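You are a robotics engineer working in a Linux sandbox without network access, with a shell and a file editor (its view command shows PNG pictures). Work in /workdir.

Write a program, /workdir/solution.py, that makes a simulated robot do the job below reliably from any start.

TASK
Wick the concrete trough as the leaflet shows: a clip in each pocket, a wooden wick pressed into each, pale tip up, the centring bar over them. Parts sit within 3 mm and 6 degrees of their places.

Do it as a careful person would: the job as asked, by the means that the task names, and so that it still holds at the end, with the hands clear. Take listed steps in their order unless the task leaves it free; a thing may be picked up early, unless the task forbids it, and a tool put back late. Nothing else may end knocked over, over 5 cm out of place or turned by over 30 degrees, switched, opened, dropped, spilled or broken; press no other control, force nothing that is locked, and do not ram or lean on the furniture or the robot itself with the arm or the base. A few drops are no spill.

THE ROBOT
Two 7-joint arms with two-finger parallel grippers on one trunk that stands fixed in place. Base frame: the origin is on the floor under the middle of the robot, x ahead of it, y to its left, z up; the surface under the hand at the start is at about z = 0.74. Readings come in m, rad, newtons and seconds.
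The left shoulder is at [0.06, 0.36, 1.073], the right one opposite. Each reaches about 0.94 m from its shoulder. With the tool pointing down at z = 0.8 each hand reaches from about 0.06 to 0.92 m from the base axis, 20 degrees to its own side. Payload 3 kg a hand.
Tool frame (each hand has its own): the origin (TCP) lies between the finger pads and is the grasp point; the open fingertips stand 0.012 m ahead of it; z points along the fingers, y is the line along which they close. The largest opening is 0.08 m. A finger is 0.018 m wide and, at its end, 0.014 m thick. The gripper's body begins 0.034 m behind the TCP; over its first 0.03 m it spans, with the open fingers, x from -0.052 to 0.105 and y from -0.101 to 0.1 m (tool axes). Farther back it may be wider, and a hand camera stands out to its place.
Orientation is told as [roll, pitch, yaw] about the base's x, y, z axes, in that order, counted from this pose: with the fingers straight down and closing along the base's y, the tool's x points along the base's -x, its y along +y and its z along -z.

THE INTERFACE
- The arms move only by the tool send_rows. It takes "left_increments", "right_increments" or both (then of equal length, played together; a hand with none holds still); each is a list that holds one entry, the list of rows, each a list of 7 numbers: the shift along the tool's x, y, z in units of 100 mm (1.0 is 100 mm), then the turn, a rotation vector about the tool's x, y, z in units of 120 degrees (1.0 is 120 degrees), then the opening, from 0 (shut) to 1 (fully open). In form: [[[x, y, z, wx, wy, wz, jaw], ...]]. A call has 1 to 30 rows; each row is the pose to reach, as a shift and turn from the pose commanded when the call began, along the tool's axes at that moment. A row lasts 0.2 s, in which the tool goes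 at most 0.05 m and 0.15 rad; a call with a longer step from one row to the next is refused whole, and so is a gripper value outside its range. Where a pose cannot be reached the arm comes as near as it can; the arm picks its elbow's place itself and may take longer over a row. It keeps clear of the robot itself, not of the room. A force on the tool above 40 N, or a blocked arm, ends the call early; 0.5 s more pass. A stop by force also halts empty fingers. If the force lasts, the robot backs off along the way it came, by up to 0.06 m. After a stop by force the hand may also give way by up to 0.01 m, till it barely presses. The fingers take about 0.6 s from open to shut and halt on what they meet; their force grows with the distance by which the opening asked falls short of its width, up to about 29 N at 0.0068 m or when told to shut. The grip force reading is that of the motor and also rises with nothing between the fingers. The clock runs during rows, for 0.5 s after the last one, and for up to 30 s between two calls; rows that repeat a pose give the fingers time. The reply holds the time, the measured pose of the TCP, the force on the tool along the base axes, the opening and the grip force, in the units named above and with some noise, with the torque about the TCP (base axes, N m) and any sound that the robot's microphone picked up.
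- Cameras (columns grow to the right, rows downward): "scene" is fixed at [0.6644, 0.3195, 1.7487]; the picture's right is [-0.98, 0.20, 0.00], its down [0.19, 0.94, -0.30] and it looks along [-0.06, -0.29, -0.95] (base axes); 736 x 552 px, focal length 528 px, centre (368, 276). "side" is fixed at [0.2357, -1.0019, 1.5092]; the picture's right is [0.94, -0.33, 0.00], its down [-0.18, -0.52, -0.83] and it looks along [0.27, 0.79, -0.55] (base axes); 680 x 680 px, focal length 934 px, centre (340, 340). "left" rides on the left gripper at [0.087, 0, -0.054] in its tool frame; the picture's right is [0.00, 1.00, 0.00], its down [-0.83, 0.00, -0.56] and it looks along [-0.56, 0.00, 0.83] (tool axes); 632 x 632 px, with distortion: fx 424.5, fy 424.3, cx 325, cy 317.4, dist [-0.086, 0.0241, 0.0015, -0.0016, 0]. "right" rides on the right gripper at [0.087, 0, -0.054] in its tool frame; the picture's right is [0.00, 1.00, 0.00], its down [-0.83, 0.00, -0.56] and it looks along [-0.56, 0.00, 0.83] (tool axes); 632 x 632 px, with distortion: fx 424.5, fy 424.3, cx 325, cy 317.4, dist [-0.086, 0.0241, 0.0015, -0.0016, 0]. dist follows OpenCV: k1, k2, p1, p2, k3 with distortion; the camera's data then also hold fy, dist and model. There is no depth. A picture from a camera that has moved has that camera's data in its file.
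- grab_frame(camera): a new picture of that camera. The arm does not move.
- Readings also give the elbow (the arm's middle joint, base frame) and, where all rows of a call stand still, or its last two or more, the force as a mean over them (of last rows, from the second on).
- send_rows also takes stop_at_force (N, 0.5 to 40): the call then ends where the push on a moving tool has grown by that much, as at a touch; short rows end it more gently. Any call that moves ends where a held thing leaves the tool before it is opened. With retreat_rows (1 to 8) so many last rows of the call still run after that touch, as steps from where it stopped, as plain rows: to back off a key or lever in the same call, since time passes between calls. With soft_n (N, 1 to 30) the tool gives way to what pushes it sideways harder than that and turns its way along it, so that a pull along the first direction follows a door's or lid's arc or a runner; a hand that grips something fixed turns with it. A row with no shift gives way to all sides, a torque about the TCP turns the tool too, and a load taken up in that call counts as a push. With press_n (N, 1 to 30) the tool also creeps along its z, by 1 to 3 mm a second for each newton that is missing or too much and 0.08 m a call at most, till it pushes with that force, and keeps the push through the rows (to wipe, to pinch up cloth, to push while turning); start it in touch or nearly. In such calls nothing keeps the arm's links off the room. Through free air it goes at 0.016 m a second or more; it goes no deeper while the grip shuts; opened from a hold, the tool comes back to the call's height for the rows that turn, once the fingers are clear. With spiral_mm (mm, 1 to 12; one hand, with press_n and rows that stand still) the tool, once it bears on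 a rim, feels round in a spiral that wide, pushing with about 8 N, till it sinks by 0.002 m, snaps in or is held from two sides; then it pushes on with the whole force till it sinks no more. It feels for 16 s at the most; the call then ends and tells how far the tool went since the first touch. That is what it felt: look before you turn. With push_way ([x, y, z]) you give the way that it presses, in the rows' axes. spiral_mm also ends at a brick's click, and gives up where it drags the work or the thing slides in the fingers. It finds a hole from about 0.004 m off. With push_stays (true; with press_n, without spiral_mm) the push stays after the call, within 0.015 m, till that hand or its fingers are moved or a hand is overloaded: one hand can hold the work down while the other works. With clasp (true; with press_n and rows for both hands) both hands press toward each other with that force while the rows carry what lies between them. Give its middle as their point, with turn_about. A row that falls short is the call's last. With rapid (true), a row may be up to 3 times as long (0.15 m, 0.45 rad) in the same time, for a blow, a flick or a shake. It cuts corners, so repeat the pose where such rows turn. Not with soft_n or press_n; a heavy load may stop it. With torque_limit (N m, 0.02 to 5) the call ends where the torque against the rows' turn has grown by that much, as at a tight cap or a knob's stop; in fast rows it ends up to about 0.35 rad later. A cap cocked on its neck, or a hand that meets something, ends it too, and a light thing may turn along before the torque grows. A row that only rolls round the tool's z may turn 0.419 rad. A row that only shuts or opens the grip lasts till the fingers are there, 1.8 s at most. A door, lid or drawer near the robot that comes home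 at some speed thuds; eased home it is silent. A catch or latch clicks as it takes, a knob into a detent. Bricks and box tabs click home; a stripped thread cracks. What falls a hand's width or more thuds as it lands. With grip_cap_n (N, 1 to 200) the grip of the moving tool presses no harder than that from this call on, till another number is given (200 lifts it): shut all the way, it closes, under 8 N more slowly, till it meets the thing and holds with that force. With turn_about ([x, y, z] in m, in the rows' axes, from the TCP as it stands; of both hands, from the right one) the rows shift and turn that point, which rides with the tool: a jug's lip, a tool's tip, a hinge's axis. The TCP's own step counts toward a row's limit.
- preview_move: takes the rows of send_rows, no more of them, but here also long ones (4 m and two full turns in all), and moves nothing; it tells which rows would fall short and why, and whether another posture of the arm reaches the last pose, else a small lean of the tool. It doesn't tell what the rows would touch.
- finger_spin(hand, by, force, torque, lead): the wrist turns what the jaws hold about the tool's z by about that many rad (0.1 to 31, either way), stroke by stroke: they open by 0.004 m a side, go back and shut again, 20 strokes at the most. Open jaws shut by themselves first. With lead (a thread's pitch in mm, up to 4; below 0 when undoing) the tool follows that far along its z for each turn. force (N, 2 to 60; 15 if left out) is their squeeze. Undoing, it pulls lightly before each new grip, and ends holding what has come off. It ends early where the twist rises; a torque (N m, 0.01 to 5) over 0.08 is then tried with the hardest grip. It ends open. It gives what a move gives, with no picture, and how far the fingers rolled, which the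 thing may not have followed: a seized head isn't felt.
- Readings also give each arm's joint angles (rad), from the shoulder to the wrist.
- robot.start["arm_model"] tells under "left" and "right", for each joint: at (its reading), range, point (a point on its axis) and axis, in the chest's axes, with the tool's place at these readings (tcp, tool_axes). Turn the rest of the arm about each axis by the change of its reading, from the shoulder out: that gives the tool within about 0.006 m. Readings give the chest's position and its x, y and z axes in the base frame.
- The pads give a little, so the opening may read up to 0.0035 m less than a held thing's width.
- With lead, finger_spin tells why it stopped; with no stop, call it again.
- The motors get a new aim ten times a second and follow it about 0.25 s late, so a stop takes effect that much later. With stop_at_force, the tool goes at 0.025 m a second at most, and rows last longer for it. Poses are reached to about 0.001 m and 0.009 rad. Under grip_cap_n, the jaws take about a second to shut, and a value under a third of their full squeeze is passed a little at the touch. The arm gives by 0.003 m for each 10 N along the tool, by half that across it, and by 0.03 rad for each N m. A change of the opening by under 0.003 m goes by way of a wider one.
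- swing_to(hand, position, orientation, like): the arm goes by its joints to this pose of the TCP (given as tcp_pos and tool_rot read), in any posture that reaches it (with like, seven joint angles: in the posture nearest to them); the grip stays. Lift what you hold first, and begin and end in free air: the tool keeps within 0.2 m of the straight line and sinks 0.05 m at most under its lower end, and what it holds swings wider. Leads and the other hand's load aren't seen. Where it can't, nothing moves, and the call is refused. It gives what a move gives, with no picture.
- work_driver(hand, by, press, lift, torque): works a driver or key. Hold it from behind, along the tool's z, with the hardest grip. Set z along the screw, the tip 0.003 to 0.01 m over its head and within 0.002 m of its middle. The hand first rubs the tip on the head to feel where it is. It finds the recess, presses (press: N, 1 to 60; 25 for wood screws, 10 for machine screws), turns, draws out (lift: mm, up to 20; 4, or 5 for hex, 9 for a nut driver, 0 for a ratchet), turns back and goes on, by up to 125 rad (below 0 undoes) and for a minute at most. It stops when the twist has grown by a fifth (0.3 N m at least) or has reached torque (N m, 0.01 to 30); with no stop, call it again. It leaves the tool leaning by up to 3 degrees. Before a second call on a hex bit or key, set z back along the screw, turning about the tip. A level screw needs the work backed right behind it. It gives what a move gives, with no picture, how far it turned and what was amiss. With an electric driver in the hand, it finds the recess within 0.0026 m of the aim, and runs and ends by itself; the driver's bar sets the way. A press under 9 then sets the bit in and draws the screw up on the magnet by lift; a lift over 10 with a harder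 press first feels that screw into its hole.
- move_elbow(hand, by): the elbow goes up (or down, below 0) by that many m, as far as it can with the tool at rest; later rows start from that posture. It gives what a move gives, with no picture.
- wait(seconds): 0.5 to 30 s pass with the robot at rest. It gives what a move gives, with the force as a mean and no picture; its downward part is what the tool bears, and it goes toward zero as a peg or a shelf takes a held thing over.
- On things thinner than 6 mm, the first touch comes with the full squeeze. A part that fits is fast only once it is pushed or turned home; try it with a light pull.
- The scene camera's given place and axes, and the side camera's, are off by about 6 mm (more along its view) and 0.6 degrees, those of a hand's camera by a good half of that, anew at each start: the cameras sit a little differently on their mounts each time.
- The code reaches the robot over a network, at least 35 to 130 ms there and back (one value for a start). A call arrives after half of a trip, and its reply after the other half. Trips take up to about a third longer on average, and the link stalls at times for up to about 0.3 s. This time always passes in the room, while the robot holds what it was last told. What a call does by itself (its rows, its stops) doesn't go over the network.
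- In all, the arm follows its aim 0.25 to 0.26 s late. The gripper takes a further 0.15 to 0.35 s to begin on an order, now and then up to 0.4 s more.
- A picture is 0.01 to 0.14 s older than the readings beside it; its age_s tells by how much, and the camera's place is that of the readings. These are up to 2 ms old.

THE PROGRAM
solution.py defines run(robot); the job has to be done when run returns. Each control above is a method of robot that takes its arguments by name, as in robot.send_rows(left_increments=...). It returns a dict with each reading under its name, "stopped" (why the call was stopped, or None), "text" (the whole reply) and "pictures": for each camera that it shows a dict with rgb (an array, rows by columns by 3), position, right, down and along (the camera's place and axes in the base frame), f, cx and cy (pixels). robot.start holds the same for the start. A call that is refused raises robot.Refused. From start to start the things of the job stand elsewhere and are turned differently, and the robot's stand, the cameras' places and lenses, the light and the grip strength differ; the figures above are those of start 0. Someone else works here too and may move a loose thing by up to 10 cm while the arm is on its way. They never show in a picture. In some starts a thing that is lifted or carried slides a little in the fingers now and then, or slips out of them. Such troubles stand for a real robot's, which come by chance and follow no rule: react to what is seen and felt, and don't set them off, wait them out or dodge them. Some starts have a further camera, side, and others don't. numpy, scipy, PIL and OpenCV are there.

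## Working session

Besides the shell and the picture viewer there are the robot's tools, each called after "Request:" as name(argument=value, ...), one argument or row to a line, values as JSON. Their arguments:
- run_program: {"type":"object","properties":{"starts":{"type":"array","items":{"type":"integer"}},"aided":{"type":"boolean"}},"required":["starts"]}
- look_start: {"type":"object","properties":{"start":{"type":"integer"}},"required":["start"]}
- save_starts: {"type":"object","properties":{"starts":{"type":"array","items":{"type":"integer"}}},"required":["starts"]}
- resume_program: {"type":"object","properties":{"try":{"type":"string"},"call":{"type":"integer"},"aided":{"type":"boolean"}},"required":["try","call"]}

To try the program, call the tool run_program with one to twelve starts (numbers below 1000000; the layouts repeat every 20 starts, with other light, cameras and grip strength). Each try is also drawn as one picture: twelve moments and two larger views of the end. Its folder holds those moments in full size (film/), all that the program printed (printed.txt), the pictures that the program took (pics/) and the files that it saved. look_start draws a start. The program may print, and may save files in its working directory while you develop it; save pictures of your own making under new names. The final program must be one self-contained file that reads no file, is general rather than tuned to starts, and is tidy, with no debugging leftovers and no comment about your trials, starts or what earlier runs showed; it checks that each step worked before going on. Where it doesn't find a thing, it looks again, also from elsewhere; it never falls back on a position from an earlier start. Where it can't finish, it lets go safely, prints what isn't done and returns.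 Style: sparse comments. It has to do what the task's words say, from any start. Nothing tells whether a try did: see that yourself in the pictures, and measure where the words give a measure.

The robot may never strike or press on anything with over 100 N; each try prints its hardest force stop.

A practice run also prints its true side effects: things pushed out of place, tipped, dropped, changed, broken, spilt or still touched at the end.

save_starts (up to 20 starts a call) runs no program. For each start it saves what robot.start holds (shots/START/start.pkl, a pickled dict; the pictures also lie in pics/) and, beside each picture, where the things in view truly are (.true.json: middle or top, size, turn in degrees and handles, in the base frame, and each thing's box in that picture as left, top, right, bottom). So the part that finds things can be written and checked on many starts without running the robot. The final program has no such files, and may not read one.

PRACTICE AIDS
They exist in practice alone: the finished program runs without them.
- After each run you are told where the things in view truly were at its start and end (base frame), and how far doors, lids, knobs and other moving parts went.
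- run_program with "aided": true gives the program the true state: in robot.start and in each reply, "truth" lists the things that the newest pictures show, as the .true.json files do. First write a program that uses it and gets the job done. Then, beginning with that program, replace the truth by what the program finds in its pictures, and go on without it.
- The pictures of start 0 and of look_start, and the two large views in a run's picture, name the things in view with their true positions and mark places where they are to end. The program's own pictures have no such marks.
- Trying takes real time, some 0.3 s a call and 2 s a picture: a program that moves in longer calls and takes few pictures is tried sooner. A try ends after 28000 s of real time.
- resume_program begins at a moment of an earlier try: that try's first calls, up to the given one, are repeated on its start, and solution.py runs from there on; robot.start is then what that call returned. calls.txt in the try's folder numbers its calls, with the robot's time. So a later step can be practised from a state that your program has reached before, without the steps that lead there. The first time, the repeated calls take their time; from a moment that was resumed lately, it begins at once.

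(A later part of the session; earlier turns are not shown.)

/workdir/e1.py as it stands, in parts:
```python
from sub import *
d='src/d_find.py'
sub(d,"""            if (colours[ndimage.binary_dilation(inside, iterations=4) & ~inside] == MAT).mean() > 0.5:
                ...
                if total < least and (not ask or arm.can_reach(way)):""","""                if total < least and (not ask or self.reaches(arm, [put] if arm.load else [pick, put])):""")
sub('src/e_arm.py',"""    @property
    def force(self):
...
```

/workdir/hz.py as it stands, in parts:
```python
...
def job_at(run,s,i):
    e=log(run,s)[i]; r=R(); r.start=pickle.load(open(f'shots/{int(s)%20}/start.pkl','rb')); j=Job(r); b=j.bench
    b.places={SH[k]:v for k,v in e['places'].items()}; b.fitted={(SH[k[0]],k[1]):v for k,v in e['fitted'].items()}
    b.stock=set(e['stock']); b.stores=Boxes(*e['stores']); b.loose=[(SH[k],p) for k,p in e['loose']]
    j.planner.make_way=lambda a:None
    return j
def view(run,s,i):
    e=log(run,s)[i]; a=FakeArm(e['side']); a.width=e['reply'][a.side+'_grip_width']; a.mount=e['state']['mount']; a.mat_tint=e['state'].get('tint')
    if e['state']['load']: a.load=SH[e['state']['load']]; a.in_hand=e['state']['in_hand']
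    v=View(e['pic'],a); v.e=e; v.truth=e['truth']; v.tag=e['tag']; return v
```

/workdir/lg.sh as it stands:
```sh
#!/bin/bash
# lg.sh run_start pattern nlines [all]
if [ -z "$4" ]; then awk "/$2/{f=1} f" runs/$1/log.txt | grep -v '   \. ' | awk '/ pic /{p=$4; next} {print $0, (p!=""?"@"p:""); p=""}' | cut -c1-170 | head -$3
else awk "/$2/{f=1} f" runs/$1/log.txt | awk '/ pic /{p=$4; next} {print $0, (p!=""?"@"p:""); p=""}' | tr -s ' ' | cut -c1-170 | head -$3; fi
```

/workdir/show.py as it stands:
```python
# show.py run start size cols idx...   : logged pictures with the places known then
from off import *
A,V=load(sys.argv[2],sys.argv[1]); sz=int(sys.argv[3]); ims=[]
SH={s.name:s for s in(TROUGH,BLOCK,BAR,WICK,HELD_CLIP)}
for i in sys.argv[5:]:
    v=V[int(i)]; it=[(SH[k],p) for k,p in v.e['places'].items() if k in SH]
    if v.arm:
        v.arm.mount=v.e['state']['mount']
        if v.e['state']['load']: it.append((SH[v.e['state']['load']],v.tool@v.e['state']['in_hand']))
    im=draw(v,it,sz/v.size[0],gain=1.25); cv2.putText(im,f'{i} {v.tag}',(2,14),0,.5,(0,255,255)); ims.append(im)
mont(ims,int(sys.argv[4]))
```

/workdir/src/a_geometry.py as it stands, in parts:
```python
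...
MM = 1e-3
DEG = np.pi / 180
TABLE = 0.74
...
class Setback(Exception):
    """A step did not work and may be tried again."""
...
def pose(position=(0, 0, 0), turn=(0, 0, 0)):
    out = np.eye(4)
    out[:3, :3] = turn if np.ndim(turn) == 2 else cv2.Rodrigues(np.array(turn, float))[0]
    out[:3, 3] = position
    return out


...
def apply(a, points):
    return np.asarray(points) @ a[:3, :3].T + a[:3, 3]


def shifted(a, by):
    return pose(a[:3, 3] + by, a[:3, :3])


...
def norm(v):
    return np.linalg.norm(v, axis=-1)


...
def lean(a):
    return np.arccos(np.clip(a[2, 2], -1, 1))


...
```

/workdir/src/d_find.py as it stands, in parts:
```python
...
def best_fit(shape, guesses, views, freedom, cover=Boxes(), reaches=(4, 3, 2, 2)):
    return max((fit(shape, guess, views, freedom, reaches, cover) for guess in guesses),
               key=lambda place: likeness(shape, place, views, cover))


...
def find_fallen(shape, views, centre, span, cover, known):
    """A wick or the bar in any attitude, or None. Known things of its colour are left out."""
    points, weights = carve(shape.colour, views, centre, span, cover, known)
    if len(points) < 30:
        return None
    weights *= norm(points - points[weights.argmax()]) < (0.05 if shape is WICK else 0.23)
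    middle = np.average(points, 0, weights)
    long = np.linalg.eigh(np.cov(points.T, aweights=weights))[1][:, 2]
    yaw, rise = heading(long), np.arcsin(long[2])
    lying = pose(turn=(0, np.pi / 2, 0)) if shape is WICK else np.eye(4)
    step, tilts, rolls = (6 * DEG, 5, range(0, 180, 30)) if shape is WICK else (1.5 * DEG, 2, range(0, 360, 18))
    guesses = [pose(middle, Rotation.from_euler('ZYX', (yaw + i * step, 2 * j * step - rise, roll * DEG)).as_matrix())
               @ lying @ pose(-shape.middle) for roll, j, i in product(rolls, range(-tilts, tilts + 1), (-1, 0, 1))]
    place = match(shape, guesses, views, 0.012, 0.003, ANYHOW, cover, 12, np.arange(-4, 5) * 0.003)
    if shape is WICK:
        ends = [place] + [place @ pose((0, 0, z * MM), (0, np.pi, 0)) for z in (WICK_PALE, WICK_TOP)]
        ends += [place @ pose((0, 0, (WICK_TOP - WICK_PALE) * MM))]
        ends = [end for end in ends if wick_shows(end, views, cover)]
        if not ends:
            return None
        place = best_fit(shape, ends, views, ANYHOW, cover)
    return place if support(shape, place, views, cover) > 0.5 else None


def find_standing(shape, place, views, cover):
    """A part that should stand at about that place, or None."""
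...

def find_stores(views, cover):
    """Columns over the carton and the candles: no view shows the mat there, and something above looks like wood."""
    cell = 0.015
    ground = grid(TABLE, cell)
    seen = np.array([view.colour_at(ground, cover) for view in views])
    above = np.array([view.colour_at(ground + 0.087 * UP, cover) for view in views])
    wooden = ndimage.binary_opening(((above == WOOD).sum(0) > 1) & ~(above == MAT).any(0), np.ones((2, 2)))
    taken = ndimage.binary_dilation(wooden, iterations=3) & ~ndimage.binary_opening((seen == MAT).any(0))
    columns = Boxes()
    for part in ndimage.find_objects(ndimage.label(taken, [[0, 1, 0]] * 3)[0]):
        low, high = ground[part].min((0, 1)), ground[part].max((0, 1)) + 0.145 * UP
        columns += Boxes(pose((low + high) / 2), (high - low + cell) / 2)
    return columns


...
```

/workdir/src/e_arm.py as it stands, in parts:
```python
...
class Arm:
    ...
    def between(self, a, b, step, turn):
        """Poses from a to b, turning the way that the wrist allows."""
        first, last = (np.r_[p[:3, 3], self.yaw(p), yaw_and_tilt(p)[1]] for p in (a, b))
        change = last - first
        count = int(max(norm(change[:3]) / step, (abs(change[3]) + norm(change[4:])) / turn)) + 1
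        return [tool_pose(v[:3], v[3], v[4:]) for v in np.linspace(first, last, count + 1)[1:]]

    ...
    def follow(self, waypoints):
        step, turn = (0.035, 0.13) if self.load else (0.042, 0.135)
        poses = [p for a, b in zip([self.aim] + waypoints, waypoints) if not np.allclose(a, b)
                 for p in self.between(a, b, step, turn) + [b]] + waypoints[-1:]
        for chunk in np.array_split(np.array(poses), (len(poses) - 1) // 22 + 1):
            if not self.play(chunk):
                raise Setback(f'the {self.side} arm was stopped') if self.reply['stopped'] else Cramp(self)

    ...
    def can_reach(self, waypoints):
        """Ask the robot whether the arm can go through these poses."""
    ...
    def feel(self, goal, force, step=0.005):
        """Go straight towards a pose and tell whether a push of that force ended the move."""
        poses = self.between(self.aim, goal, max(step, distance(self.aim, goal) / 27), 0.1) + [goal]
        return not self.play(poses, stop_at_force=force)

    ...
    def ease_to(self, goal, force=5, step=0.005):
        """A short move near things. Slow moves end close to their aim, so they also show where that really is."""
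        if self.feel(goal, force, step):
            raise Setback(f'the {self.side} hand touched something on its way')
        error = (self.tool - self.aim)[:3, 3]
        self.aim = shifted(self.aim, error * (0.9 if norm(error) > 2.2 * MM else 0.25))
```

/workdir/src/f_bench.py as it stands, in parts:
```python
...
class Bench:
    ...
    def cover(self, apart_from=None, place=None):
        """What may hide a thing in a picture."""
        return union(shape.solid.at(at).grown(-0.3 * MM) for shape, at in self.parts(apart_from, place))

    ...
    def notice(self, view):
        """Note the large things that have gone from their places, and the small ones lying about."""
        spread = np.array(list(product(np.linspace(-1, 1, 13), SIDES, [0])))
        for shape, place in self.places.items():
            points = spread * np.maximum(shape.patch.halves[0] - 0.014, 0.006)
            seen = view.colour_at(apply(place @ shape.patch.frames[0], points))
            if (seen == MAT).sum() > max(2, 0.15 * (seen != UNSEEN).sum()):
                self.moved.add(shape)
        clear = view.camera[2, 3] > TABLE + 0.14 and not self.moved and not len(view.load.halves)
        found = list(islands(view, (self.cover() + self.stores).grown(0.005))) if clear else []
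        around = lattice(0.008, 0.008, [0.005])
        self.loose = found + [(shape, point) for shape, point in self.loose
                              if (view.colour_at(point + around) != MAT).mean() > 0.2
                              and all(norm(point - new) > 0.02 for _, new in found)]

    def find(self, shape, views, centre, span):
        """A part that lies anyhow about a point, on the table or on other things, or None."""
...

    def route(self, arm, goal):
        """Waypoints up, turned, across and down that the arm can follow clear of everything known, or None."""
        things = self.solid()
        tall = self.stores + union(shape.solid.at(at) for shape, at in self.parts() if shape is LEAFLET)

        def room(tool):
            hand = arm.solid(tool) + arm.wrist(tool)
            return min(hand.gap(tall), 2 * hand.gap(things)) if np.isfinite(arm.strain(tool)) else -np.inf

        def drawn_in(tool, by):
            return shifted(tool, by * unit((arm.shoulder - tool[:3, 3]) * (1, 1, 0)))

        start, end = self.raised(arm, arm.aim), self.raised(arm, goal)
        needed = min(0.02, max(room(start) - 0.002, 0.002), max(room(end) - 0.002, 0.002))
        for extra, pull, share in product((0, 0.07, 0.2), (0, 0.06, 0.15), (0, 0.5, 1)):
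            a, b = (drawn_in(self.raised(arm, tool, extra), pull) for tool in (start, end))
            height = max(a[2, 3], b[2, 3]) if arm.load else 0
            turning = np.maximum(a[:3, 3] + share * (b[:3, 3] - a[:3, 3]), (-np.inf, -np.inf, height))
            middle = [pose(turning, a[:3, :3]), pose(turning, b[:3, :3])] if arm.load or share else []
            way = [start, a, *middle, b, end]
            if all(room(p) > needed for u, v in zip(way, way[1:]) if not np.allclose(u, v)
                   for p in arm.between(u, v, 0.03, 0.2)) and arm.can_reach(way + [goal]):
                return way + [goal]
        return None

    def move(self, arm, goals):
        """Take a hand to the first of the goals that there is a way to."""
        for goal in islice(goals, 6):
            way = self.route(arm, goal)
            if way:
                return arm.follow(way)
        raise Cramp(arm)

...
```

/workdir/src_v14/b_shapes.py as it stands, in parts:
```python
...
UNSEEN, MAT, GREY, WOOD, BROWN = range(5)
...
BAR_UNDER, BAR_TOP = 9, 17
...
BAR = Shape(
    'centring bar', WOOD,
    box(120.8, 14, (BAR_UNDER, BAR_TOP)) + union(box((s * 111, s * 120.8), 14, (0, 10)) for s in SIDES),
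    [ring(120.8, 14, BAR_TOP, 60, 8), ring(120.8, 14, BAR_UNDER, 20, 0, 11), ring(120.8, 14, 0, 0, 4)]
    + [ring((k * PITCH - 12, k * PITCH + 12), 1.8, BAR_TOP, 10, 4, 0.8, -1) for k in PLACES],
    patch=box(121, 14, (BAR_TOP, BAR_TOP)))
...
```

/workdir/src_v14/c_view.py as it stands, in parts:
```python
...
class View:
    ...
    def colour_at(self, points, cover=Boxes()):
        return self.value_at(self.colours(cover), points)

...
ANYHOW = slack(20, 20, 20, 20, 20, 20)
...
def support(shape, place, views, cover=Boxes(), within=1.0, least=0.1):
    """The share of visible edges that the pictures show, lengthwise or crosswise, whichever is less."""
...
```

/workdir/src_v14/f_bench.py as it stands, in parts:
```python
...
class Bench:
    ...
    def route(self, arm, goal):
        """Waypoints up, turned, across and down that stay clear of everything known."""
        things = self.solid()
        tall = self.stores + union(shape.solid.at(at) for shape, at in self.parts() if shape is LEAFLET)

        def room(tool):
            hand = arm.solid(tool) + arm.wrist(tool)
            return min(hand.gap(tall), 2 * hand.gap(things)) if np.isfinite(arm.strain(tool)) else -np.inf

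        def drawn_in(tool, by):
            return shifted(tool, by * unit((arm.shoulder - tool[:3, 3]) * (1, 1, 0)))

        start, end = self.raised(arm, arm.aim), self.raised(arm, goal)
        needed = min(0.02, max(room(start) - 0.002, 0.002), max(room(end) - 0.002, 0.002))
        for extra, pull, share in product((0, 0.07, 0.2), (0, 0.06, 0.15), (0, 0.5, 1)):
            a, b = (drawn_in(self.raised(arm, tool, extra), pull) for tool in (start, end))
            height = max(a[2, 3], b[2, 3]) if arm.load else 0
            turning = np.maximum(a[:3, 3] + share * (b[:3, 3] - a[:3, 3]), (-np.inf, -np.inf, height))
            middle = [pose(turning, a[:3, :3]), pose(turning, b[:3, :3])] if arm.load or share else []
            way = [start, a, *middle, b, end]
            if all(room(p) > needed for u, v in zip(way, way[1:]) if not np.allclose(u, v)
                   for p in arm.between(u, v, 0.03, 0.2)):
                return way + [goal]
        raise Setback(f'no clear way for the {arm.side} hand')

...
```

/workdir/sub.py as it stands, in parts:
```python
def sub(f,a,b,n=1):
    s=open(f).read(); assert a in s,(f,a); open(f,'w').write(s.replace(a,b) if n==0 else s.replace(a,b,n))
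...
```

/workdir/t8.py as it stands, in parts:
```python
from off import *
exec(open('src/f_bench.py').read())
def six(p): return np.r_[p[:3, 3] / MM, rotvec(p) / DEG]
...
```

```bash
cd /workdir && sed -n 1,260p src/h_job.py
```

```text
# ---------------------------------------------------------------- the job

# Per part, in mm: how far it sinks from where it first meets its seat, how far short of home it counts as
# having entered, and the offsets to try.
Fitting = namedtuple('Fitting', 'depth entered offsets')
FITTING = {
    CLIP: Fitting(FLOOR - POCKET_FLOOR, 9, [(0, 0), (0, 0), (1.5, 0), (-1.5, 0)]),
    WICK: Fitting(CLIP_TOP - CLIP_BASE, 13, [(0, 0), (0, 1.5), (0, -1.5), (0, 3), (0, -3)]),
    BAR: Fitting(SEAT_HEIGHT[WICK] + WICK_TOP - RIM, 25,
                 [(0, 0), (0, 0), (0, 0.8), (0, -0.8), (1.5, 0), (-1.5, 0), (0, 1.6), (0, -1.6)]),
}
OUTLOOKS = [(0.4, 0.2, 0), (0.66, 0.3, -0.6), (0.55, 0.05, -1.2), (0.6, 0.1, 0.3), (0.45, 0.4, 0.6)]
TOUCH, PRESS = 3, 10
MOST_STEPS, MOST_SETBACKS = 90, 25


class Job:
    def __init__(self, robot):
        self.robot = robot
        self.arms = [Arm(robot, 'right'), Arm(robot, 'left')]
        self.bench = Bench()
        self.planner = Planner(self.bench, self.arms)
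        self.outlooks = OUTLOOKS[:2]
        self.surveyed, self.checked = False, True
        self.astray, self.trail = False, []
        self.attempt, self.cramped = None, []
        self.reseated = []

    # moving and looking

    def go(self, arm, goals, opening=OPEN):
        """Move one hand while the other is out of the way; an empty one takes that opening once it is clear."""
        self.planner.make_way(arm)
        if not arm.load and opening != arm.opening:
            if distance(arm.aim, self.bench.raised(arm, arm.aim)) > 0.005:
                arm.follow([self.bench.raised(arm, arm.aim)])
            arm.opening = opening
        self.bench.move(arm, goals)

    def unwind(self, arm):
        self.go(arm, [arm.rest])
        arm.unwind()

    def look(self, arm):
        view = arm.look()
        self.bench.notice(view)
        for shape in self.bench.moved:
            raise Setback(f'the {shape.name} is not where it was')
        return view

    def look_at(self, arm, point, span, yaws=None):
        self.go(arm, self.bench.vantages(arm, point, span, yaws))
        return self.look(arm)

    def look_around(self, point, span, again=False):
        """Three views of a point, aslant to the trough; again, from other sides."""
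        arm = self.nearest_arm(point)
        if again:
            yaws = [[arm.easy_yaw(point) + turn] for turn in (-1.8, 0, 1.8)]
        else:
            along = heading(self.bench.places[TROUGH][:3, 0])
            yaws = [[along + turn, along + turn + np.pi] for turn in (0.6, 1.57, 2.5)]
        return [self.look_at(arm, point, span, choice) for choice in yaws]

    def nearest_arm(self, point):
        return min(self.arms, key=lambda arm: norm(point - arm.shoulder) - 0.15 * arm.busy)

    def middle_of(self, shape):
        return apply(self.bench.places[shape], shape.middle)

    def measure(self, shape, views):
        bench = self.bench
        guess = levelled(bench.places[shape])
        cover = bench.cover(shape, guess)
        place = fit(shape, guess, views, cover=cover)
        if support(shape, place, views, cover, 1.5) < 0.7:
            place = match(shape, turned(guess, 3, 1), views, 0.012, 0.002, cover=cover)
        if support(shape, place, views, cover, 1.5) < 0.45:
            bench.moved.add(shape)
            raise Setback(f'the {shape.name} is not where it was')
        bench.places[shape] = place
        return place

    def measure_sides(self, view):
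        """Under the bar only the long walls of the trough show."""
        bench = self.bench
        place = fit(TROUGH_SIDES, bench.places[TROUGH], [view], slack(0.01, 5, 0.3, 0.1, 0.05, 2), (8, 5, 3, 2, 2))
        if support(TROUGH_SIDES, place, [view], within=1.5) < 0.5:
            bench.moved.add(TROUGH)
            raise Setback('the trough is not where it was')
        bench.places[TROUGH] = place

    def measure_load(self, arm, view):
        """Find the part in the fingers, where it may have slid or turned."""
        def slid(xs, zs, turns):
            return [view.tool @ pose((x * MM, 0, z * MM), (0, turn * DEG, 0)) @ arm.in_hand
                    for x, z, turn in product(xs, zs, turns)]

        view.load = Boxes()
        if arm.load is CLIP:
            place = best_fit(HELD_CLIP, slid(range(-4, 5), (-2, 0, 2), [0]), [view], slack(2, 0.5, 1, 1, 1, 1))
        elif arm.load is BAR:
            place = best_fit(BAR, slid((-4, 0, 4), [0], (-4, 0, 4)), [view], slack(3, 1, 3, 0.3, 3, 2), reaches=(12, 8, 5, 3, 2, 2))
        elif arm.grasp.width > 0.01:
            place = best_fit(WICK, slid([0], [0], range(-16, 17, 2)), [view], slack(0.5, 1, 1, 3, 2, 1))
        else:
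            place = fit(WICK, view.tool @ arm.in_hand, [view], slack(0.5, 0.5, 0.3, 0.5, 0.3, 0.3), (4, 3, 2, 2))
        arm.in_hand = inv(view.tool) @ place

    # finding the large things

    def survey(self):
        """Look over the whole table; from the second time on, from more sides."""
        bench, views = self.bench, []
        for arm in self.arms:
            for tool in [tool_pose((x, arm.sign * y, 1.15), arm.sign * yaw) for x, y, yaw in self.outlooks] + [arm.rest]:
                self.go(arm, [tool])
                views.append(arm.look())
        self.outlooks = OUTLOOKS
        for shapes in ([LEAFLET, TROUGH], [LEAFLET, TROUGH, BLOCK]):
            for shape in shapes:
                place = find_large(shape, views)
                if place is None:
                    raise Setback(f'the {shape.name} was not found')
                bench.places[shape] = nearest_way(levelled(place), bench.places.get(shape, place))
            for arm in self.arms:
                if not arm.calibrated:
                    self.calibrate(arm)
        bench.places.pop(BAR, None)
        bar = find_large(BAR, views) if bench.missing(BAR) and all(arm.load is not BAR for arm in self.arms) else None
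        if bar is not None:
            bench.places[BAR] = levelled(bar)
        bench.stores = find_stores(views, bench.cover().grown(0.008)).grown(0.008)
        bench.moved.clear()
        for view in views:
            bench.notice(view)
        self.surveyed = True

    def calibrate(self, arm):
        trough, middle = self.bench.places[TROUGH], self.middle_of(TROUGH)
        views, places = [], []
        for span, yaw, nod in ((0.26, -1.2, 0), (0.2, -0.5, -0.25), (0.33, 0, 0), (0.24, 0.2, 0.25), (0.22, 1, 0)):
            self.go(arm, self.bench.vantages(arm, middle, span, [heading(middle - arm.shoulder) + arm.sign * yaw], nod))
            views.append(arm.look())
            places.append(match(TROUGH, turned(trough, 3, 1.5), views[-1:], 0.024, 0.002, slack(20, 20, 6, 0.5, 0.5, 5),
                                heights=(-0.007, 0, 0.007)))
            if support(TROUGH, places[-1], views[-1:]) < 0.7:
                raise Setback('the trough is not where it was')
        self.bench.places[TROUGH] = trough = calibrate_mount(arm, TROUGH, views, places)
        arm.calibrated = all(support(TROUGH, trough, [view], within=1.5) > 0.65 for view in views)
        if not arm.calibrated:
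            arm.mount = np.eye(4)
            raise Setback('the views of the trough disagree')

    def seek(self, shape):
        """Find a large thing again that has been moved."""
        bench, point = self.bench, self.middle_of(shape)
        arm = next((arm for arm in self.arms if arm.load), None) or self.nearest_arm(point)
        for span in (0.32, 0.45):
            self.go(arm, bench.vantages(arm, point, span))
            view = arm.look()
            place = find_large(shape, [view])
            if place is not None:
                bench.places[shape] = nearest_way(levelled(place), bench.places[shape])
                bench.moved.discard(shape)
                bench.notice(view)
                return
        self.surveyed = False

    # fetching parts

    def fetch(self, shape):
        bench = self.bench
        loose = [point for kind, point in bench.loose if kind is shape]
        if self.astray:
            self.search(shape, self.trail + loose)
        elif shape is CLIP and loose:
            point = min(loose, key=lambda p: norm(p - self.middle_of(TROUGH)))
            views = self.look_around(point, 0.19)
            place = find_clip(views, [point], bench.cover())
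            if place is None:
                bench.loose = [spot for spot in bench.loose if norm(spot[1] - point) > 0.02]
                raise Setback('the clip is not where it was')
            self.collect(CLIP, place)
        elif shape is WICK and bench.stock:
            self.fetch_from_block()
        elif shape is BAR and BAR in bench.places:
            point = self.middle_of(BAR)
            self.collect(BAR, self.measure(BAR, [self.look_at(self.nearest_arm(point), point, 0.24)]))
        else:
            self.search(shape, loose + self.trail + [self.middle_of(s) for s in bench.places if s is not LEAFLET])

    def fetch_from_block(self):
        bench = self.bench
        point, along = apply(bench.places[BLOCK], (0, 0, 0.04)), heading(bench.places[BLOCK][:3, 0])
        views = [self.look_at(self.nearest_arm(point), point, 0.2, [along + side * np.pi / 2 for side in SIDES])]
        block = self.measure(BLOCK, views)
        bench.stock = {k for k in bench.stock if find_standing(WICK, block_seat(block, k), views, BLOCK.solid.at(block)) is not None}
        if not bench.stock:
            raise Setback('no wick shows in the block')
        plan = self.planner.to_seat(WICK, [block_seat(block, k) for k in bench.stock], WORKING_GRASPS[WICK])
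        plan = plan or self.planner.aside(WICK, block_seat(block, min(bench.stock)))
        if not plan:
            raise Setback('no hand reaches the wicks')
        k = min(bench.stock, key=lambda k: distance(block_seat(block, k), plan.place))
        self.take(WICK, plan, lambda view, _: block_seat(self.measure(BLOCK, [view]), k))
        bench.stock.discard(k)
        self.lift(plan.arm)

    def search(self, shape, points):
        """Look for a part about those points, at first from near, then from higher up and from other sides."""
        bench, near = self.bench, 0.3 if shape is BAR else 0.22
        points = [point for i, point in enumerate(points) if all(norm((point - p)[:2]) > 0.06 for p in points[:i])]
        for again, point in product((False, True), points):
            point = np.r_[point[:2], TABLE + 0.02]
            views = self.look_around(point, 0.3 if again else near, again)
            place = bench.find(shape, views, point, 0.2 if again or shape is not CLIP else 0.105)
            if place is not None and (again or norm((apply(place, shape.middle) - point)[:2]) > 0.05):
                point = apply(place, shape.middle)
                views = self.look_around(point, near, again)
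                place = bench.find(shape, views, point, 0.2 if shape is BAR else 0.06)
            if place is None:
                continue
            self.astray, self.trail = True, [apply(place, shape.middle)] + self.trail
            k = bench.seat_under(shape, place)
            if k is None:
                self.collect(shape, place)
            else:
                bench.fitted[shape, k] = nearest_way(inv(self.measure(TROUGH, views)) @ place, np.eye(4))
                self.astray, self.checked = False, False
            return
        self.astray, self.surveyed = False, False
        raise Setback(f'the {shape.name} was not found')

    def collect(self, shape, place):
        """Pick up a part for its seat, or else to put it where it can be gripped for that."""
        cover = self.bench.cover(shape, place)

        def locate(view, guess):
            found = match(shape, [guess], [view], 0.004, 0.001, slack(1, 1, 1, 0.3, 0.3, 1), cover)
            if support(shape, found, [view], cover) > 0.4:
                return found
            if (view.colour_at(apply(guess, (shape.edges[:, :3] + shape.middle) / 2)) == MAT).mean() > 0.3:
                raise Setback(f'the {shape.name} is not where it was')
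            return guess

        plan = self.planner.to_seat(shape, [place], WORKING_GRASPS[shape]) or self.planner.aside(shape, place)
        if not plan:
            return self.drag(shape, place)
        self.take(shape, plan, locate)
        self.bench.places.pop(shape, None)
        self.bench.loose = [spot for spot in self.bench.loose if norm((spot[1] - apply(place, shape.middle))[:2]) > 0.02]
        self.lift(plan.arm)

    def drag(self, shape, place):
        found = self.planner.drag(shape, place)
        if not found:
            raise Setback(f'the fingers cannot get at the {shape.name}')
        arm, tool, shift = found
        self.attempt = arm, tool
```

```bash
cd /workdir && sed -n 260,500p src/h_job.py; cat dbg.py b.sh hz.py ev.sh
```

```text
        self.attempt = arm, tool
        self.go(arm, [self.bench.raised(arm, tool)], 0)
        arm.feel(shifted(tool, 0.005 * UP), TOUCH)
        if arm.feel(shifted(tool, -0.02 * UP), TOUCH, 1.2 * MM):
            arm.wipe(shift)
        self.lift(arm)

    def take(self, shape, plan, locate):
        """Grip a part; locate(view, guess) gives its place in a new picture."""
        arm, grasp, place, _ = plan
        tool = pick_pose(place, grasp)
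        self.attempt = arm, tool
        up = unit(UP - tool[2, 1] * tool[:3, 1])
        self.go(arm, [self.bench.raised(arm, shifted(tool, 0.05 * up))], grasp.opening)
        for height, step in ((0.035 if shape is WICK else 0.022, 0.005), (0, 0.003)):
            place = locate(self.look(arm), place)
            tool = pick_pose(place, grasp)
            arm.ease_to(shifted(tool, height * up), step=step)
        if grasp.skims:
            arm.feel(shifted(tool, -8 * MM * up), TOUCH, 0.5 * MM)
        self.grip(arm, shape, grasp, tool)

    def grip(self, arm, shape, grasp, tool):
        in_hand = shifted(inv(grasp.hold), (inv(arm.tool) @ tool)[:3, 3] * (1, 0, 1))
        arm.set_jaws(0, grip_cap_n=grasp.squeeze)
        if arm.width < grasp.width / 2 or abs(arm.width - grasp.width) > 3 * MM and not grasp.rough:
            arm.set_jaws(grasp.opening)
            raise Setback(f'the {shape.name} was not gripped')
        arm.load, arm.grasp, arm.in_hand = shape, grasp, nearest_way(in_hand, TOOL_DOWN)
        self.astray, self.trail, self.attempt = False, [apply(arm.held, shape.middle)], None

    def lift(self, arm):
        arm.ease_to(shifted(arm.aim, 0.025 * UP), PRESS)

    # putting parts down

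    def deliver(self, arm):
        shape, held = arm.load, arm.grasp._replace(hold=inv(arm.in_hand))
        plan = self.planner.to_seat(shape, [arm.held], [held])
        if plan:
            return self.insert(arm, plan.goal)
        plan = self.planner.aside(shape, arm.held, held)
        if not plan:
            raise Setback(f'there is no place for the {shape.name}')
        if plan.goal[2, 3] > TRAVEL_HEIGHT and shape is WICK:
            return self.hand_over(arm, plan.goal)
        tool = plan.goal @ plan.grasp.hold
        self.planner.failed.append((arm, tool))
        self.go(arm, [self.bench.raised(arm, tool)])
        self.look(arm)
        arm.ease_to(shifted(tool, 0.012 * UP))
        arm.feel(shifted(tool, -0.004 * UP), TOUCH, 1.2 * MM)
        self.astray, self.trail = True, [apply(plan.goal, shape.middle)]
        arm.let_go()
        self.lift(arm)

    def hand_over(self, giver, goal):
        """Pass a wick to the other hand, which grips it from the tip."""
        _, arm, grasp = self.planner.taker(giver, goal)
        self.attempt = giver, goal @ inv(giver.in_hand)
        self.go(giver, [goal @ inv(giver.in_hand)])
        clear, views = goal @ pose(0.13 * UP) @ grasp.hold, []
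        self.bench.move(arm, [clear])
        giver.grasp = giver.grasp._replace(rights=False)
        try:
            arm.opening = OPEN
            for roll in (-0.9, 0.9, 0):
                arm.follow([goal @ pose(0.06 * UP, roll * UP) @ grasp.hold])
                views.append(arm.look())
            giver.play([giver.aim])
            cover = hand_solid(giver.tool, giver.width)
            pivots = [giver.tool @ pose(turn=(0, turn * DEG, 0)) @ giver.in_hand @ pose(turn=roll * DEG * UP)
                      for turn, roll in product(range(-21, 22, 3), (-12, 0, 12))]
            place = match(WICK, pivots, views, 0.008, 0.002, ANYHOW, cover, 10, np.arange(-4, 5) * 0.002)
            if support(WICK, place, views, cover) < 0.45:
                raise Setback('the wick does not show in the fingers')
            arm.set_jaws(grasp.opening)
            for height, step in ((0.035, 0.005), (0, 0.003)):
                arm.ease_to(place @ pose(height * UP) @ grasp.hold, step=step)
            self.grip(arm, WICK, grasp, place @ grasp.hold)
            giver.let_go()
            giver.ease_to(giver.aim @ pose(-0.025 * UP), PRESS)
        finally:
            arm.follow([arm.aim @ pose(-0.06 * UP), clear])

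    def insert(self, arm, goal):
        bench, shape, fitting = self.bench, arm.load, FITTING[arm.load]
        k = min(bench.missing(shape), key=lambda k: distance(bench.target(shape, k), goal))
        above = (fitting.depth + 8) * MM * UP

        def home(offset=(0, 0)):
            return nearest_way(bench.target(shape, k), goal) @ pose(np.array([*offset, 0]) * MM) @ inv(arm.in_hand)

        def sight():
            view = self.look(arm)
            if shape is BAR:
                self.measure_sides(view)
            else:
                self.measure(TROUGH, [view])
            self.measure_load(arm, view)

        self.attempt = arm, home()
        if shape is BAR:
            self.measure(TROUGH, [self.look_at(arm, self.middle_of(TROUGH), 0.2, [arm.yaw(home())])])
        self.go(arm, [bench.raised(arm, home())])
        sight()
        arm.ease_to(shifted(home(), above))
        for offset in fitting.offsets:
            sight()
            tool = home(offset)
            arm.ease_to(shifted(tool, above))
            arm.feel(shifted(tool, -4 * MM * UP), TOUCH, 1.2 * MM)
            if (arm.tool - tool)[2, 3] < fitting.entered * MM and self.press_home(arm, tool, k):
                return
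            arm.ease_to(shifted(tool, above), PRESS)
        arm.grasp = arm.grasp._replace(works=False)
        raise Setback(f'the {shape.name} does not go in')

    def press_home(self, arm, tool, k):
        """Press an entered part down and leave it there. A wick stays in any case, since its clip now grips it."""
        shape = arm.load
        if shape is WICK:
            arm.feel(shifted(tool, -6 * MM * UP), PRESS, 0.8 * MM)
        elif (arm.tool - tool)[2, 3] > 2 * MM:
            arm.feel_round()
            if (arm.tool - tool)[2, 3] > 2 * MM:
                return False
        self.bench.fitted[shape, k] = seat(shape, k)
        self.checked, self.attempt = False, None
        arm.let_go()
        self.lift(arm)
        return True

    def reseat(self, shape, k):
        """Grip a part that sits askew, straighten it and press it home. A wick beside its clip is lifted out."""
        bench, at = self.bench, self.bench.fitted[shape, k]
        self.reseated.append((shape, k))
        plan = self.planner.to_seat(shape, [bench.places[TROUGH] @ at], WORKING_GRASPS[shape], [k])
        if plan:
            arm = plan.arm
            self.take(shape, plan, lambda view, _: self.measure(TROUGH, [view]) @ at if shape is WICK else plan.place)
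            del bench.fitted[shape, k]
            if shape is WICK and abs(apply(at, 0.01 * UP)[1]) > 2.5 * MM:
                return self.lift(arm)
            tool = nearest_way(bench.places[TROUGH] @ seat(shape, k), arm.held) @ inv(arm.in_hand)
            arm.feel(shifted(tool, max((arm.tool - tool)[2, 3], MM) * UP), PRESS, 0.5 * MM)
            self.press_home(arm, tool, k)

    def inspect(self):
        """Measure what stands in the trough; a part that shows from no side counts as lost."""
        bench, unseen = self.bench, list(self.bench.fitted)
        for again in (False, True):
            views = self.look_around(apply(bench.places[TROUGH], (0, 0, 0.04)), 0.2, again)
            trough = self.measure(TROUGH, views)
            for shape, k in list(unseen):
                place = trough @ bench.fitted[shape, k]
                found = place if shape is CLIP and (WICK, k) in bench.fitted else \
                    find_standing(shape, place, views, bench.cover(shape, place))
                if found is not None:
                    unseen.remove((shape, k))
                    bench.fitted[shape, k] = seat(shape, k) if shape is CLIP else inv(trough) @ found
            if not unseen:
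                break
        self.checked = True
        for part in unseen:
            del bench.fitted[part]
            self.astray, self.trail, self.checked = True, [self.middle_of(TROUGH)], part[0] is not WICK

    # the course of the job

    def step(self):
        """Do what is due next; tell whether there was anything."""
        bench = self.bench
        loaded = [arm for arm in self.arms if arm.load]
        wanted = [shape for shape in (CLIP, WICK, BAR) if bench.missing(shape)]
        askew = [part for part in bench.misfits(2.2 * MM, 3.5) if self.reseated.count(part) < 3]
        if self.cramped:
            self.unwind(self.cramped.pop())
        elif not self.surveyed:
            self.survey()
        elif bench.moved:
            self.seek(next(iter(bench.moved)))
        elif loaded:
            self.deliver(loaded[0])
        elif not self.checked:
            self.inspect()
        elif askew:
            self.reseat(*askew[-1])
        elif wanted and bench.missing(BAR):
            self.fetch(wanted[0])
        else:
            return False
        return True

    def work(self):
        setbacks = 0
        for _ in range(MOST_STEPS):
            self.attempt = None
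            try:
                if setbacks >= MOST_SETBACKS or not self.step():
                    return
            except (Setback, self.robot.Refused, ValueError) as setback:
                print(f'Setback: {setback}.')
                setbacks += 1
                if isinstance(setback, Cramp):
                    self.cramped.append(setback.arm)
                if isinstance(setback, Slip):
                    hand = max(self.arms, key=lambda arm: distance(arm.tool, arm.rest)).tool[:3, 3]
                    self.astray, self.trail = True, [*np.linspace(hand, self.trail[0], 4), self.middle_of(TROUGH)]
                    self.checked = not self.bench.fitted
                elif self.attempt:
                    self.planner.failed.append(self.attempt)

    def withdraw(self):
        """Set down what is still held and take both hands clear."""
        for arm in sorted(self.arms, key=lambda arm: -distance(arm.tool, arm.rest)):
            for _ in range(3):
                try:
                    if arm.load:
                        arm.grasp = arm.grasp._replace(works=False, rights=False)
                        self.deliver(arm)
                    self.go(arm, [arm.rest])
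                    break
                except (Setback, self.robot.Refused):
                    self.bench.moved.clear()

    def report(self):
        bench = self.bench
        undone = [f'{len(bench.missing(shape))} x {shape.name} not in place' for shape in (CLIP, WICK, BAR)
                  if bench.missing(shape)] + [f'a {shape.name} sits askew' for shape, _ in bench.misfits(3 * MM, 6)]
        if not self.checked:
            undone.append('the last part is not checked')
        print('Not done: ' + ', '.join(undone) + '.' if undone else 'The trough is wicked.')


def run(robot):
    job = Job(robot)
    job.work()
    job.withdraw()
    job.report()


# ======== development wrapper (not part of the final program)
import pickle, time, traceback
_run = run
DROPS = {}; SEED = 0
def run(robot):
    F = open('log.txt', 'w'); LOG = []; S = dict(t=0, where=[], truth=None)
    np.set_printoptions(precision=2, suppress=True, linewidth=200)
    def say(*a): print('%6.1f' % S['t'], *a, file=F); F.flush()
    def six(p): return np.r_[p[:3, 3] / MM, rotvec(p) / DEG]
    globals()['say'] = say
    class Proxy:
        start = robot.start; Refused = robot.Refused; n = 0; last = robot.start
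        def __getattr__(s, name):
            def call(**kw):
                s.n += 1; r = getattr(robot, name)(**kw)
                if name == 'grab_frame':
                    c = kw['camera']; S['truth'] = r.get('truth')
                    a = [a for a in S['job'].arms if a.side == c]
                    LOG.append(dict(tag='/'.join(S['where']), side=c, pic=r['pictures'][c], truth=r.get('truth'), call=s.n,
                                    reply={k: v for k, v in s.last.items() if k not in ('pictures', 'truth', 'arm_model')},
                                    state=dict(mount=a[0].mount, tint=a[0].mat_tint, load=a[0].load and a[0].load.name, in_hand=a[0].in_hand) if a else {},
                                    places={k.name: v for k, v in S['job'].bench.places.items()}, fitted={(k[0].name, k[1]): v for k, v in S['job'].bench.fitted.items()}, stock=set(S['job'].bench.stock), stores=(S['job'].bench.stores.frames, S['job'].bench.stores.halves), loose=[(k.name, p) for k, p in S['job'].bench.loose]))
                    say('#%d pic %d' % (s.n, len(LOG) - 1), c)
                elif name == 'preview_move':
                    if 'short' in r['text']: say('#%d preview' % s.n, r['text'][:200].replace('\n', ' | '))
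                elif 'time_s' in r:
                    s.last = r; S['t'] = r['time_s']; sd = 'left' if 'left_increments' in kw or kw.get('hand') == 'left' else 'right'
                    heard = [l[-110:] for l in r['text'].split('\n') if 'heard' in l or 'out of reach' in l]
                    say('#%d   .' % s.n, sd[0], len(kw.get(sd + '_increments', [[]])[0]), np.array(r[sd + '_tcp_pos']) * 1e3, 'w%.1f' % (r[sd + '_grip_width'] * 1e3),
                        'e%.1f,%.1f,%.1f' % tuple((r[sd + '_tcp_pos'] + S['goal'][0].offset - S['goal'][1][:3, 3]) / MM), r[sd + '_force'] if norm(np.array(r[sd + '_force'])) > 2 else '', *['%s=%s' % (k[:4], v) for k, v in kw.items() if 'incr' not in k], 'STOP ' + r['stopped'].split(': ', 1)[-1][:24] if r['stopped'] else '', heard or '')
                return r
            return call
    def wrap_method(cls, name, after=None):
        f = getattr(cls, name, None)
        if f is None: return
        def g(self, *a, **k):
            if cls is Job: S['job'] = self
            if after is None: say('>', name, *[getattr(x, 'name', getattr(x, 'side', '')) for x in a])
            S['where'].append(name); before = after and after(self, None, *a)
            try: r = f(self, *a, **k)
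            except Exception as e:
                if not hasattr(e, 'said'): e.said = 1; say('! ', repr(e) if isinstance(e, Setback) else traceback.format_exc())
                raise
            finally: S['where'].pop()
            if after: after(self, before, *a)
            return r
        setattr(cls, name, g)
    def m_load(job, before, arm, view, *a):
        if before is None: return arm.in_hand
        sh = HELD_CLIP if arm.load is CLIP else arm.load; p = view.tool @ arm.in_hand
        t = [np.r_[(np.array(t['centre']) - apply(p, arm.load.middle)) / MM, t['tilt'] - lean(p) / DEG] for t in S['truth'] or [] if arm.load.name in t['name'] and 'block' not in t['name']]
        say('  load', arm.load.name, 'change', six(inv(before) @ arm.in_hand), 'sup %.2f' % support(sh, p, [view]), min(t, key=norm) if t else '')
    def m_meas(job, before, shape, views):
        if before is None: return job.bench.places[shape]
        say('  meas', shape.name, six(inv(before) @ job.bench.places[shape]), 'sup %.2f' % support(shape, job.bench.places[shape], views, job.bench.cover(shape, before)))
    for n in [n for n in vars(Job) if n not in ('__init__', 'go', 'look', 'look_at', 'look_around', 'fetch_from_block', 'collect', 'grip', 'press_home', 'middle_of', 'lift', 'work', 'nearest_arm', 'measure', 'measure_sides', 'measure_load', 'step') and callable(vars(Job)[n])]: wrap_method(Job, n)
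    wrap_method(Job, 'measure_load', m_load); wrap_method(Job, 'measure', m_meas)
    def spy(owner, name, after):
        f = owner[name] if isinstance(owner, dict) else getattr(owner, name)
        def g(*a, **k):
            t = time.process_time(); r = f(*a, **k); after(r, time.process_time() - t, *a); return r
        owner.__setitem__(name, g) if isinstance(owner, dict) else setattr(owner, name, g)
    def vs_truth(shape, p):
        t = [np.r_[(np.array(t['centre']) - apply(p, shape.middle)) / MM, t['tilt']] for t in S['truth'] or [] if t['name'].endswith(shape.name)]
        return min(t, key=lambda x: norm(x[:3])) if t else ''
    def found(tag, shape, r, dt, views, cover):
        if r is None: return say('  ' + tag, shape.name, 'None')
        say('  ' + tag, shape.name, apply(r, shape.middle) / MM, 'tilt %.0f like %.2f sup %.2f %.0fs' % (lean(r) / DEG, likeness(shape, r, views, cover), support(shape, r, views, cover), dt), vs_truth(shape, r))
    G = globals()
    spy(G, 'find_standing', lambda r, dt, sh, p, v, c: say('  seen', sh.name, *(['None'] if r is None else [six(inv(p) @ r), 'sup %.2f like %.2f' % (support(sh, r, v, c), likeness(sh, r, v, c))])))
    spy(G, 'find_clip', lambda r, dt, v, p, c: found('found', CLIP, r, dt, v, c))
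    spy(G, 'find_fallen', lambda r, dt, sh, v, ce, sp, c, kn: found('found', sh, r, dt, v, c))
    spy(Planner, 'transfer', lambda r, dt, *a: say('  plan %.0fs' % dt, *(['None'] if r is None else [r.arm.side, 'w%.0f/%.0f' % (r.grasp.width / MM, r.grasp.opening / MM), r.grasp.hold[:3, 3] / MM, 'lean %.0f>%.0f tilt %.0f' % (tool_lean(r.place @ r.grasp.hold) / DEG, tool_lean(r.goal @ r.grasp.hold) / DEG, lean(r.goal) / DEG), r.goal[:3, 3] / MM, 'works' * r.grasp.works])))
    spy(G, 'match', lambda r, dt, sh, gs, v, *a: S['where'][-1:] == ['hand_over'] and found('offered', sh, r, dt, v, a[3]))
    _play = Arm.play
    def play(self, poses, **k):
        S['goal'] = (self, poses[-1]); return _play(self, poses, **k)
    Arm.play = play
    if DROPS:
        G['MOST_SETBACKS'] = 12; G['MOST_STEPS'] = 55
        rng = np.random.default_rng(int(abs(sum(robot.start['pictures']['left']['position'])) * 1e7) + SEED)
        todo = {n: (int(rng.integers(0, 3)) if n != 'centring bar' else 0) for n in DROPS}
        _insert = Job.insert
        def insert(self, arm, goal):
            n = arm.load.name
            if n in todo and todo[n] <= (1 if arm.load is BAR else 3) - len(self.bench.missing(arm.load)):
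                del todo[n]
                a, b = self.bench.raised(arm, arm.aim), self.bench.raised(arm, goal @ inv(arm.in_hand))
                ps = arm.between(a, b, 0.005, 9); f = min(1, rng.uniform(*DROPS[n]))
                self.go(arm, [ps[int(f * (len(ps) - 1))]]); say('FORCED DROP', n, '%.2f' % f); print('forced', n, '%.2f' % f)
                arm.let_go(); raise Slip('dropped for a test')
            return _insert(self, arm, goal)
        Job.insert = insert
    t0 = time.process_time()
    try: _run(Proxy())
    except Exception: traceback.print_exc(file=F); print(traceback.format_exc()[-150:])
    print('cpu %.0f s, robot %.0f s, %d pictures' % (time.process_time() - t0, S['t'], len(LOG)))
    pickle.dump(LOG, open('log.pkl', 'wb')); F.close()
#!/bin/bash
# b.sh "python line with DROPS"  -> dev build
cd /workdir; cat src/*.py dbg.py > solution.py; echo "$1" >> solution.py; python -c "import solution"
# offline harness: Job state from a logged picture
from off import *
for f in sorted(glob.glob('src/[e-h]_*.py')): exec(compile(open(f).read(),f,'exec'))
import off
def six(p): return np.r_[p[:3, 3] / MM, rotvec(p) / DEG]
SH={s.name:s for s in(TROUGH,BLOCK,BAR,WICK,CLIP,LEAFLET)}
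class R:
    class Refused(Exception): pass
    def preview_move(s,**k): return dict(text='')
_L={}
def log(run,s):
    if (run,s) not in _L: _L.clear(); _L[run,s]=pickle.load(open(f'runs/{run}_start{s}/log.pkl','rb'))
    return _L[run,s]
def job_at(run,s,i):
    e=log(run,s)[i]; r=R(); r.start=pickle.load(open(f'shots/{int(s)%20}/start.pkl','rb')); j=Job(r); b=j.bench
    b.places={SH[k]:v for k,v in e['places'].items()}; b.fitted={(SH[k[0]],k[1]):v for k,v in e['fitted'].items()}
    b.stock=set(e['stock']); b.stores=Boxes(*e['stores']); b.loose=[(SH[k],p) for k,p in e['loose']]
    j.planner.make_way=lambda a:None
    return j
def view(run,s,i):
    e=log(run,s)[i]; a=FakeArm(e['side']); a.width=e['reply'][a.side+'_grip_width']; a.mount=e['state']['mount']; a.mat_tint=e['state'].get('tint')
    if e['state']['load']: a.load=SH[e['state']['load']]; a.in_hand=e['state']['in_hand']
    v=View(e['pic'],a); v.e=e; v.truth=e['truth']; v.tag=e['tag']; return v
#!/bin/bash
./lg.sh $1 "${2:-.}" 3000 | grep -E 'FORCED|found|plan|!|drag|offered|reseat|seek|unwind|survey|None' | grep -v 'plan .s None\|preview' | grep -v ' works' | tr -s ' ' | cut -c1-120 | head -${3:-40}
```

```bash
cd /workdir && cp -r src src_v19 && cat > p1.py <<'EOF'
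from sub import *
sub('src/f_bench.py', "> max(2, 0.15 * (seen != UNSEEN).sum())", "> max(4, 0.15 * (seen != UNSEEN).sum())")
# routes: few previews
sub('src/f_bench.py', '''    def route(self, arm, goal):
        """Waypoints up, turned, across and down that the arm can follow clear of everything known, or None."""''',
'''    def routes(self, arm, goal):
        """Ways up, turned, across and down that keep clear of everything known."""''')
sub('src/f_bench.py', '''                   for p in arm.between(u, v, 0.03, 0.2)) and arm.can_reach(way + [goal]):
                return way + [goal]
        return None
''', '''                   for p in arm.between(u, v, 0.03, 0.2)):
                yield way + [goal]
''')
sub('src/f_bench.py', '''            way = self.route(arm, goal)
            if way:
                return arm.follow(way)
''', '''            for way in islice(self.routes(arm, goal), 5):
                if arm.can_reach(way):
                    return arm.follow(way)
''')
sub('src/e_arm.py', '''        if self.feel(goal, force, step):
            raise Setback(f'the {self.side} hand touched something on its way')
        error = (self.tool - self.aim)[:3, 3]
        self.aim = shifted(self.aim, error * (0.9 if norm(error) > 2.2 * MM else 0.25))
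''', '''        for _ in range(3):
            if self.feel(goal, force, step):
                raise Setback(f'the {self.side} hand touched something on its way')
            error = (self.tool - self.aim)[:3, 3]
            near = norm(error) < 2.2 * MM
            self.aim = shifted(self.aim, error * (0.25 if near else 0.9))
            if near:
                break
''')
sub('src/d_find.py', '''        place = best_fit(shape, ends, views, ANYHOW, cover)
    return place if''', '''        place = best_fit(shape, ends, views, ANYHOW, cover)
    else:
        overturned = place @ pose((0, 0, (BAR_UNDER + BAR_TOP) * MM), (np.pi, 0, 0))
        place = best_fit(shape, [max(place, overturned, key=lambda way: feet_shown(way, views))], views, ANYHOW, cover)
    return place if''')
sub('src/d_find.py', '''def find_stores(''', '''def feet_shown(place, views):
    """How much wood the pictures show where the bar's feet should be."""
    feet = apply(place, np.array(list(product((-118.5, 118.5), (-12, 0, 12), (1.5, 4)))) * MM)
    return sum(((view.colour_at(feet) >= WOOD) & (feet[:, 2] > TABLE - 0.002)).sum() for view in views)


def find_stores(''')
EOF
cat sub.py; python p1.py; grep -n "def say\|islands" off.py | head; ./lg.sh 019_start1 'e-?1[01]\.[0-9],|,-?1[01]\.[0-9][, ]' 8 all
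```

```text
def sub(f,a,b,n=1):
    s=open(f).read(); assert a in s,(f,a); open(f,'w').write(s.replace(a,b) if n==0 else s.replace(a,b,n))
def cut(f,a,b,new):
    s=open(f).read(); i=s.index(a); j=s.index(b,i+1) if b else len(s); open(f,'w').write(s[:i]+new+s[j:])
 159.2 #118 . l 16 [628.2 143.6 772.1] w6.2 e0.4,0.2,10.1 stop=3 STOP the force on the tool ch 
 161.9 #119 . l 2 [627.5 144.3 766.9] w6.2 e-0.7,0.7,-5.2 pres=5 spir=3 push=[-0.0037445834473827286, 0.009777312967916035, 0.9999451896208773] STOP it sank and bears aga
 163.5 #120 . l 3 [627.5 144.3 766.9] w14.0 e0.0,0.0,0.0 
 165.5 #121 . l 7 [627.7 144.1 791.5] w14.0 e0.2,-0.2,-0.4 stop=10 
 165.5 > inspect 
 166.9 #122 . l 4 [628.9 144.3 843.3] w14.0 e1.4,0.0,-0.5 
 170.1 #124 . l 9 [630.3 140.4 908. ] w79.8 e0.1,1.0,-0.0 
 173.0 #127 . l 10 [633. 144. 907.5] w79.8 e0.1,0.6,-0.4 @33
```

```bash
cd /workdir && cat > g9.py <<'EOF'
from hz import *
np.set_printoptions(precision=1, suppress=True)
import time
for s, i in ((1, 73), (3, 84), (5, 93), (10, 79)):
    j = job_at('019', s, i); vs = [view('019', s, k) for k in range(i, i + 3)]
    t = [t for v in vs for t in v.truth or [] if t['name'].endswith('centring bar')][0]
    c = np.array(t['centre']); t0 = time.time()
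    p = j.bench.find(BAR, vs, c, 0.2)
    if p is None: print(s, None, c, t['tilt']); continue
    o = p @ pose((0, 0, 26 * MM), (np.pi, 0, 0))
    print(s, (apply(p, BAR.middle) - c) / MM, 'tilt', round(lean(p) / DEG), t['tilt'], feet_shown(p, vs), feet_shown(o, vs), 'sup %.2f' % support(BAR, p, vs, j.bench.cover()), '%.0fs' % (time.time() - t0))
EOF
python g9.py
```

```text
1 None [0.6 0.1 0.8] 14
3 [ 0.   0.2 -0.1] tilt 101 100 36 6 sup 0.57 13s
5 [-0.9  1.5  0.1] tilt 180 180 36 0 sup 0.98 13s
10 [-1.4  0.2  0.3] tilt 179 180 36 0 sup 0.83 13s
```

```bash
cd /workdir && ./ev.sh 019_start1 . 20; python show.py 019 1 500 3 73 74 75; ./lg.sh 019_start1 'touched' 1 all; grep -n -B8 'touched' runs/019_start1/log.txt | cut -c1-150 | head -24
```

```text
 0.0 > survey 
 72.8 found clip [674.29 331.74 750.56] tilt 1 like 0.69 sup 0.78 1s [-1.29 -0.74 0.44 0. ] @18
 130.3 found clip [566.32 533.25 750.42] tilt 1 like 0.74 sup 0.70 1s [-1.32 -0.25 0.58 0. ] @28
 187.3 found clip [642.47 568.12 750.01] tilt 1 like 0.72 sup 0.77 1s [-1.47 -0.12 0.99 0. ] @38
 429.9 FORCED DROP centring bar 0.83 
 431.6 ! Slip('dropped for a test') 
 441.7 seen wick None 
 454.5 seen wick None 
 478.2 found wick None @84
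 489.9 found wick None @87
 489.9 ! Setback('the wick was not found') 
 489.9 > survey 
 489.9 ! Cramp('the right arm did not get there') 
 489.9 > unwind right 
 503.0 > survey 
 559.0 found wick None @102
 570.2 found wick None @105
 582.3 found wick None @108
 594.4 found wick None @111
 638.7 found wick None @114
```

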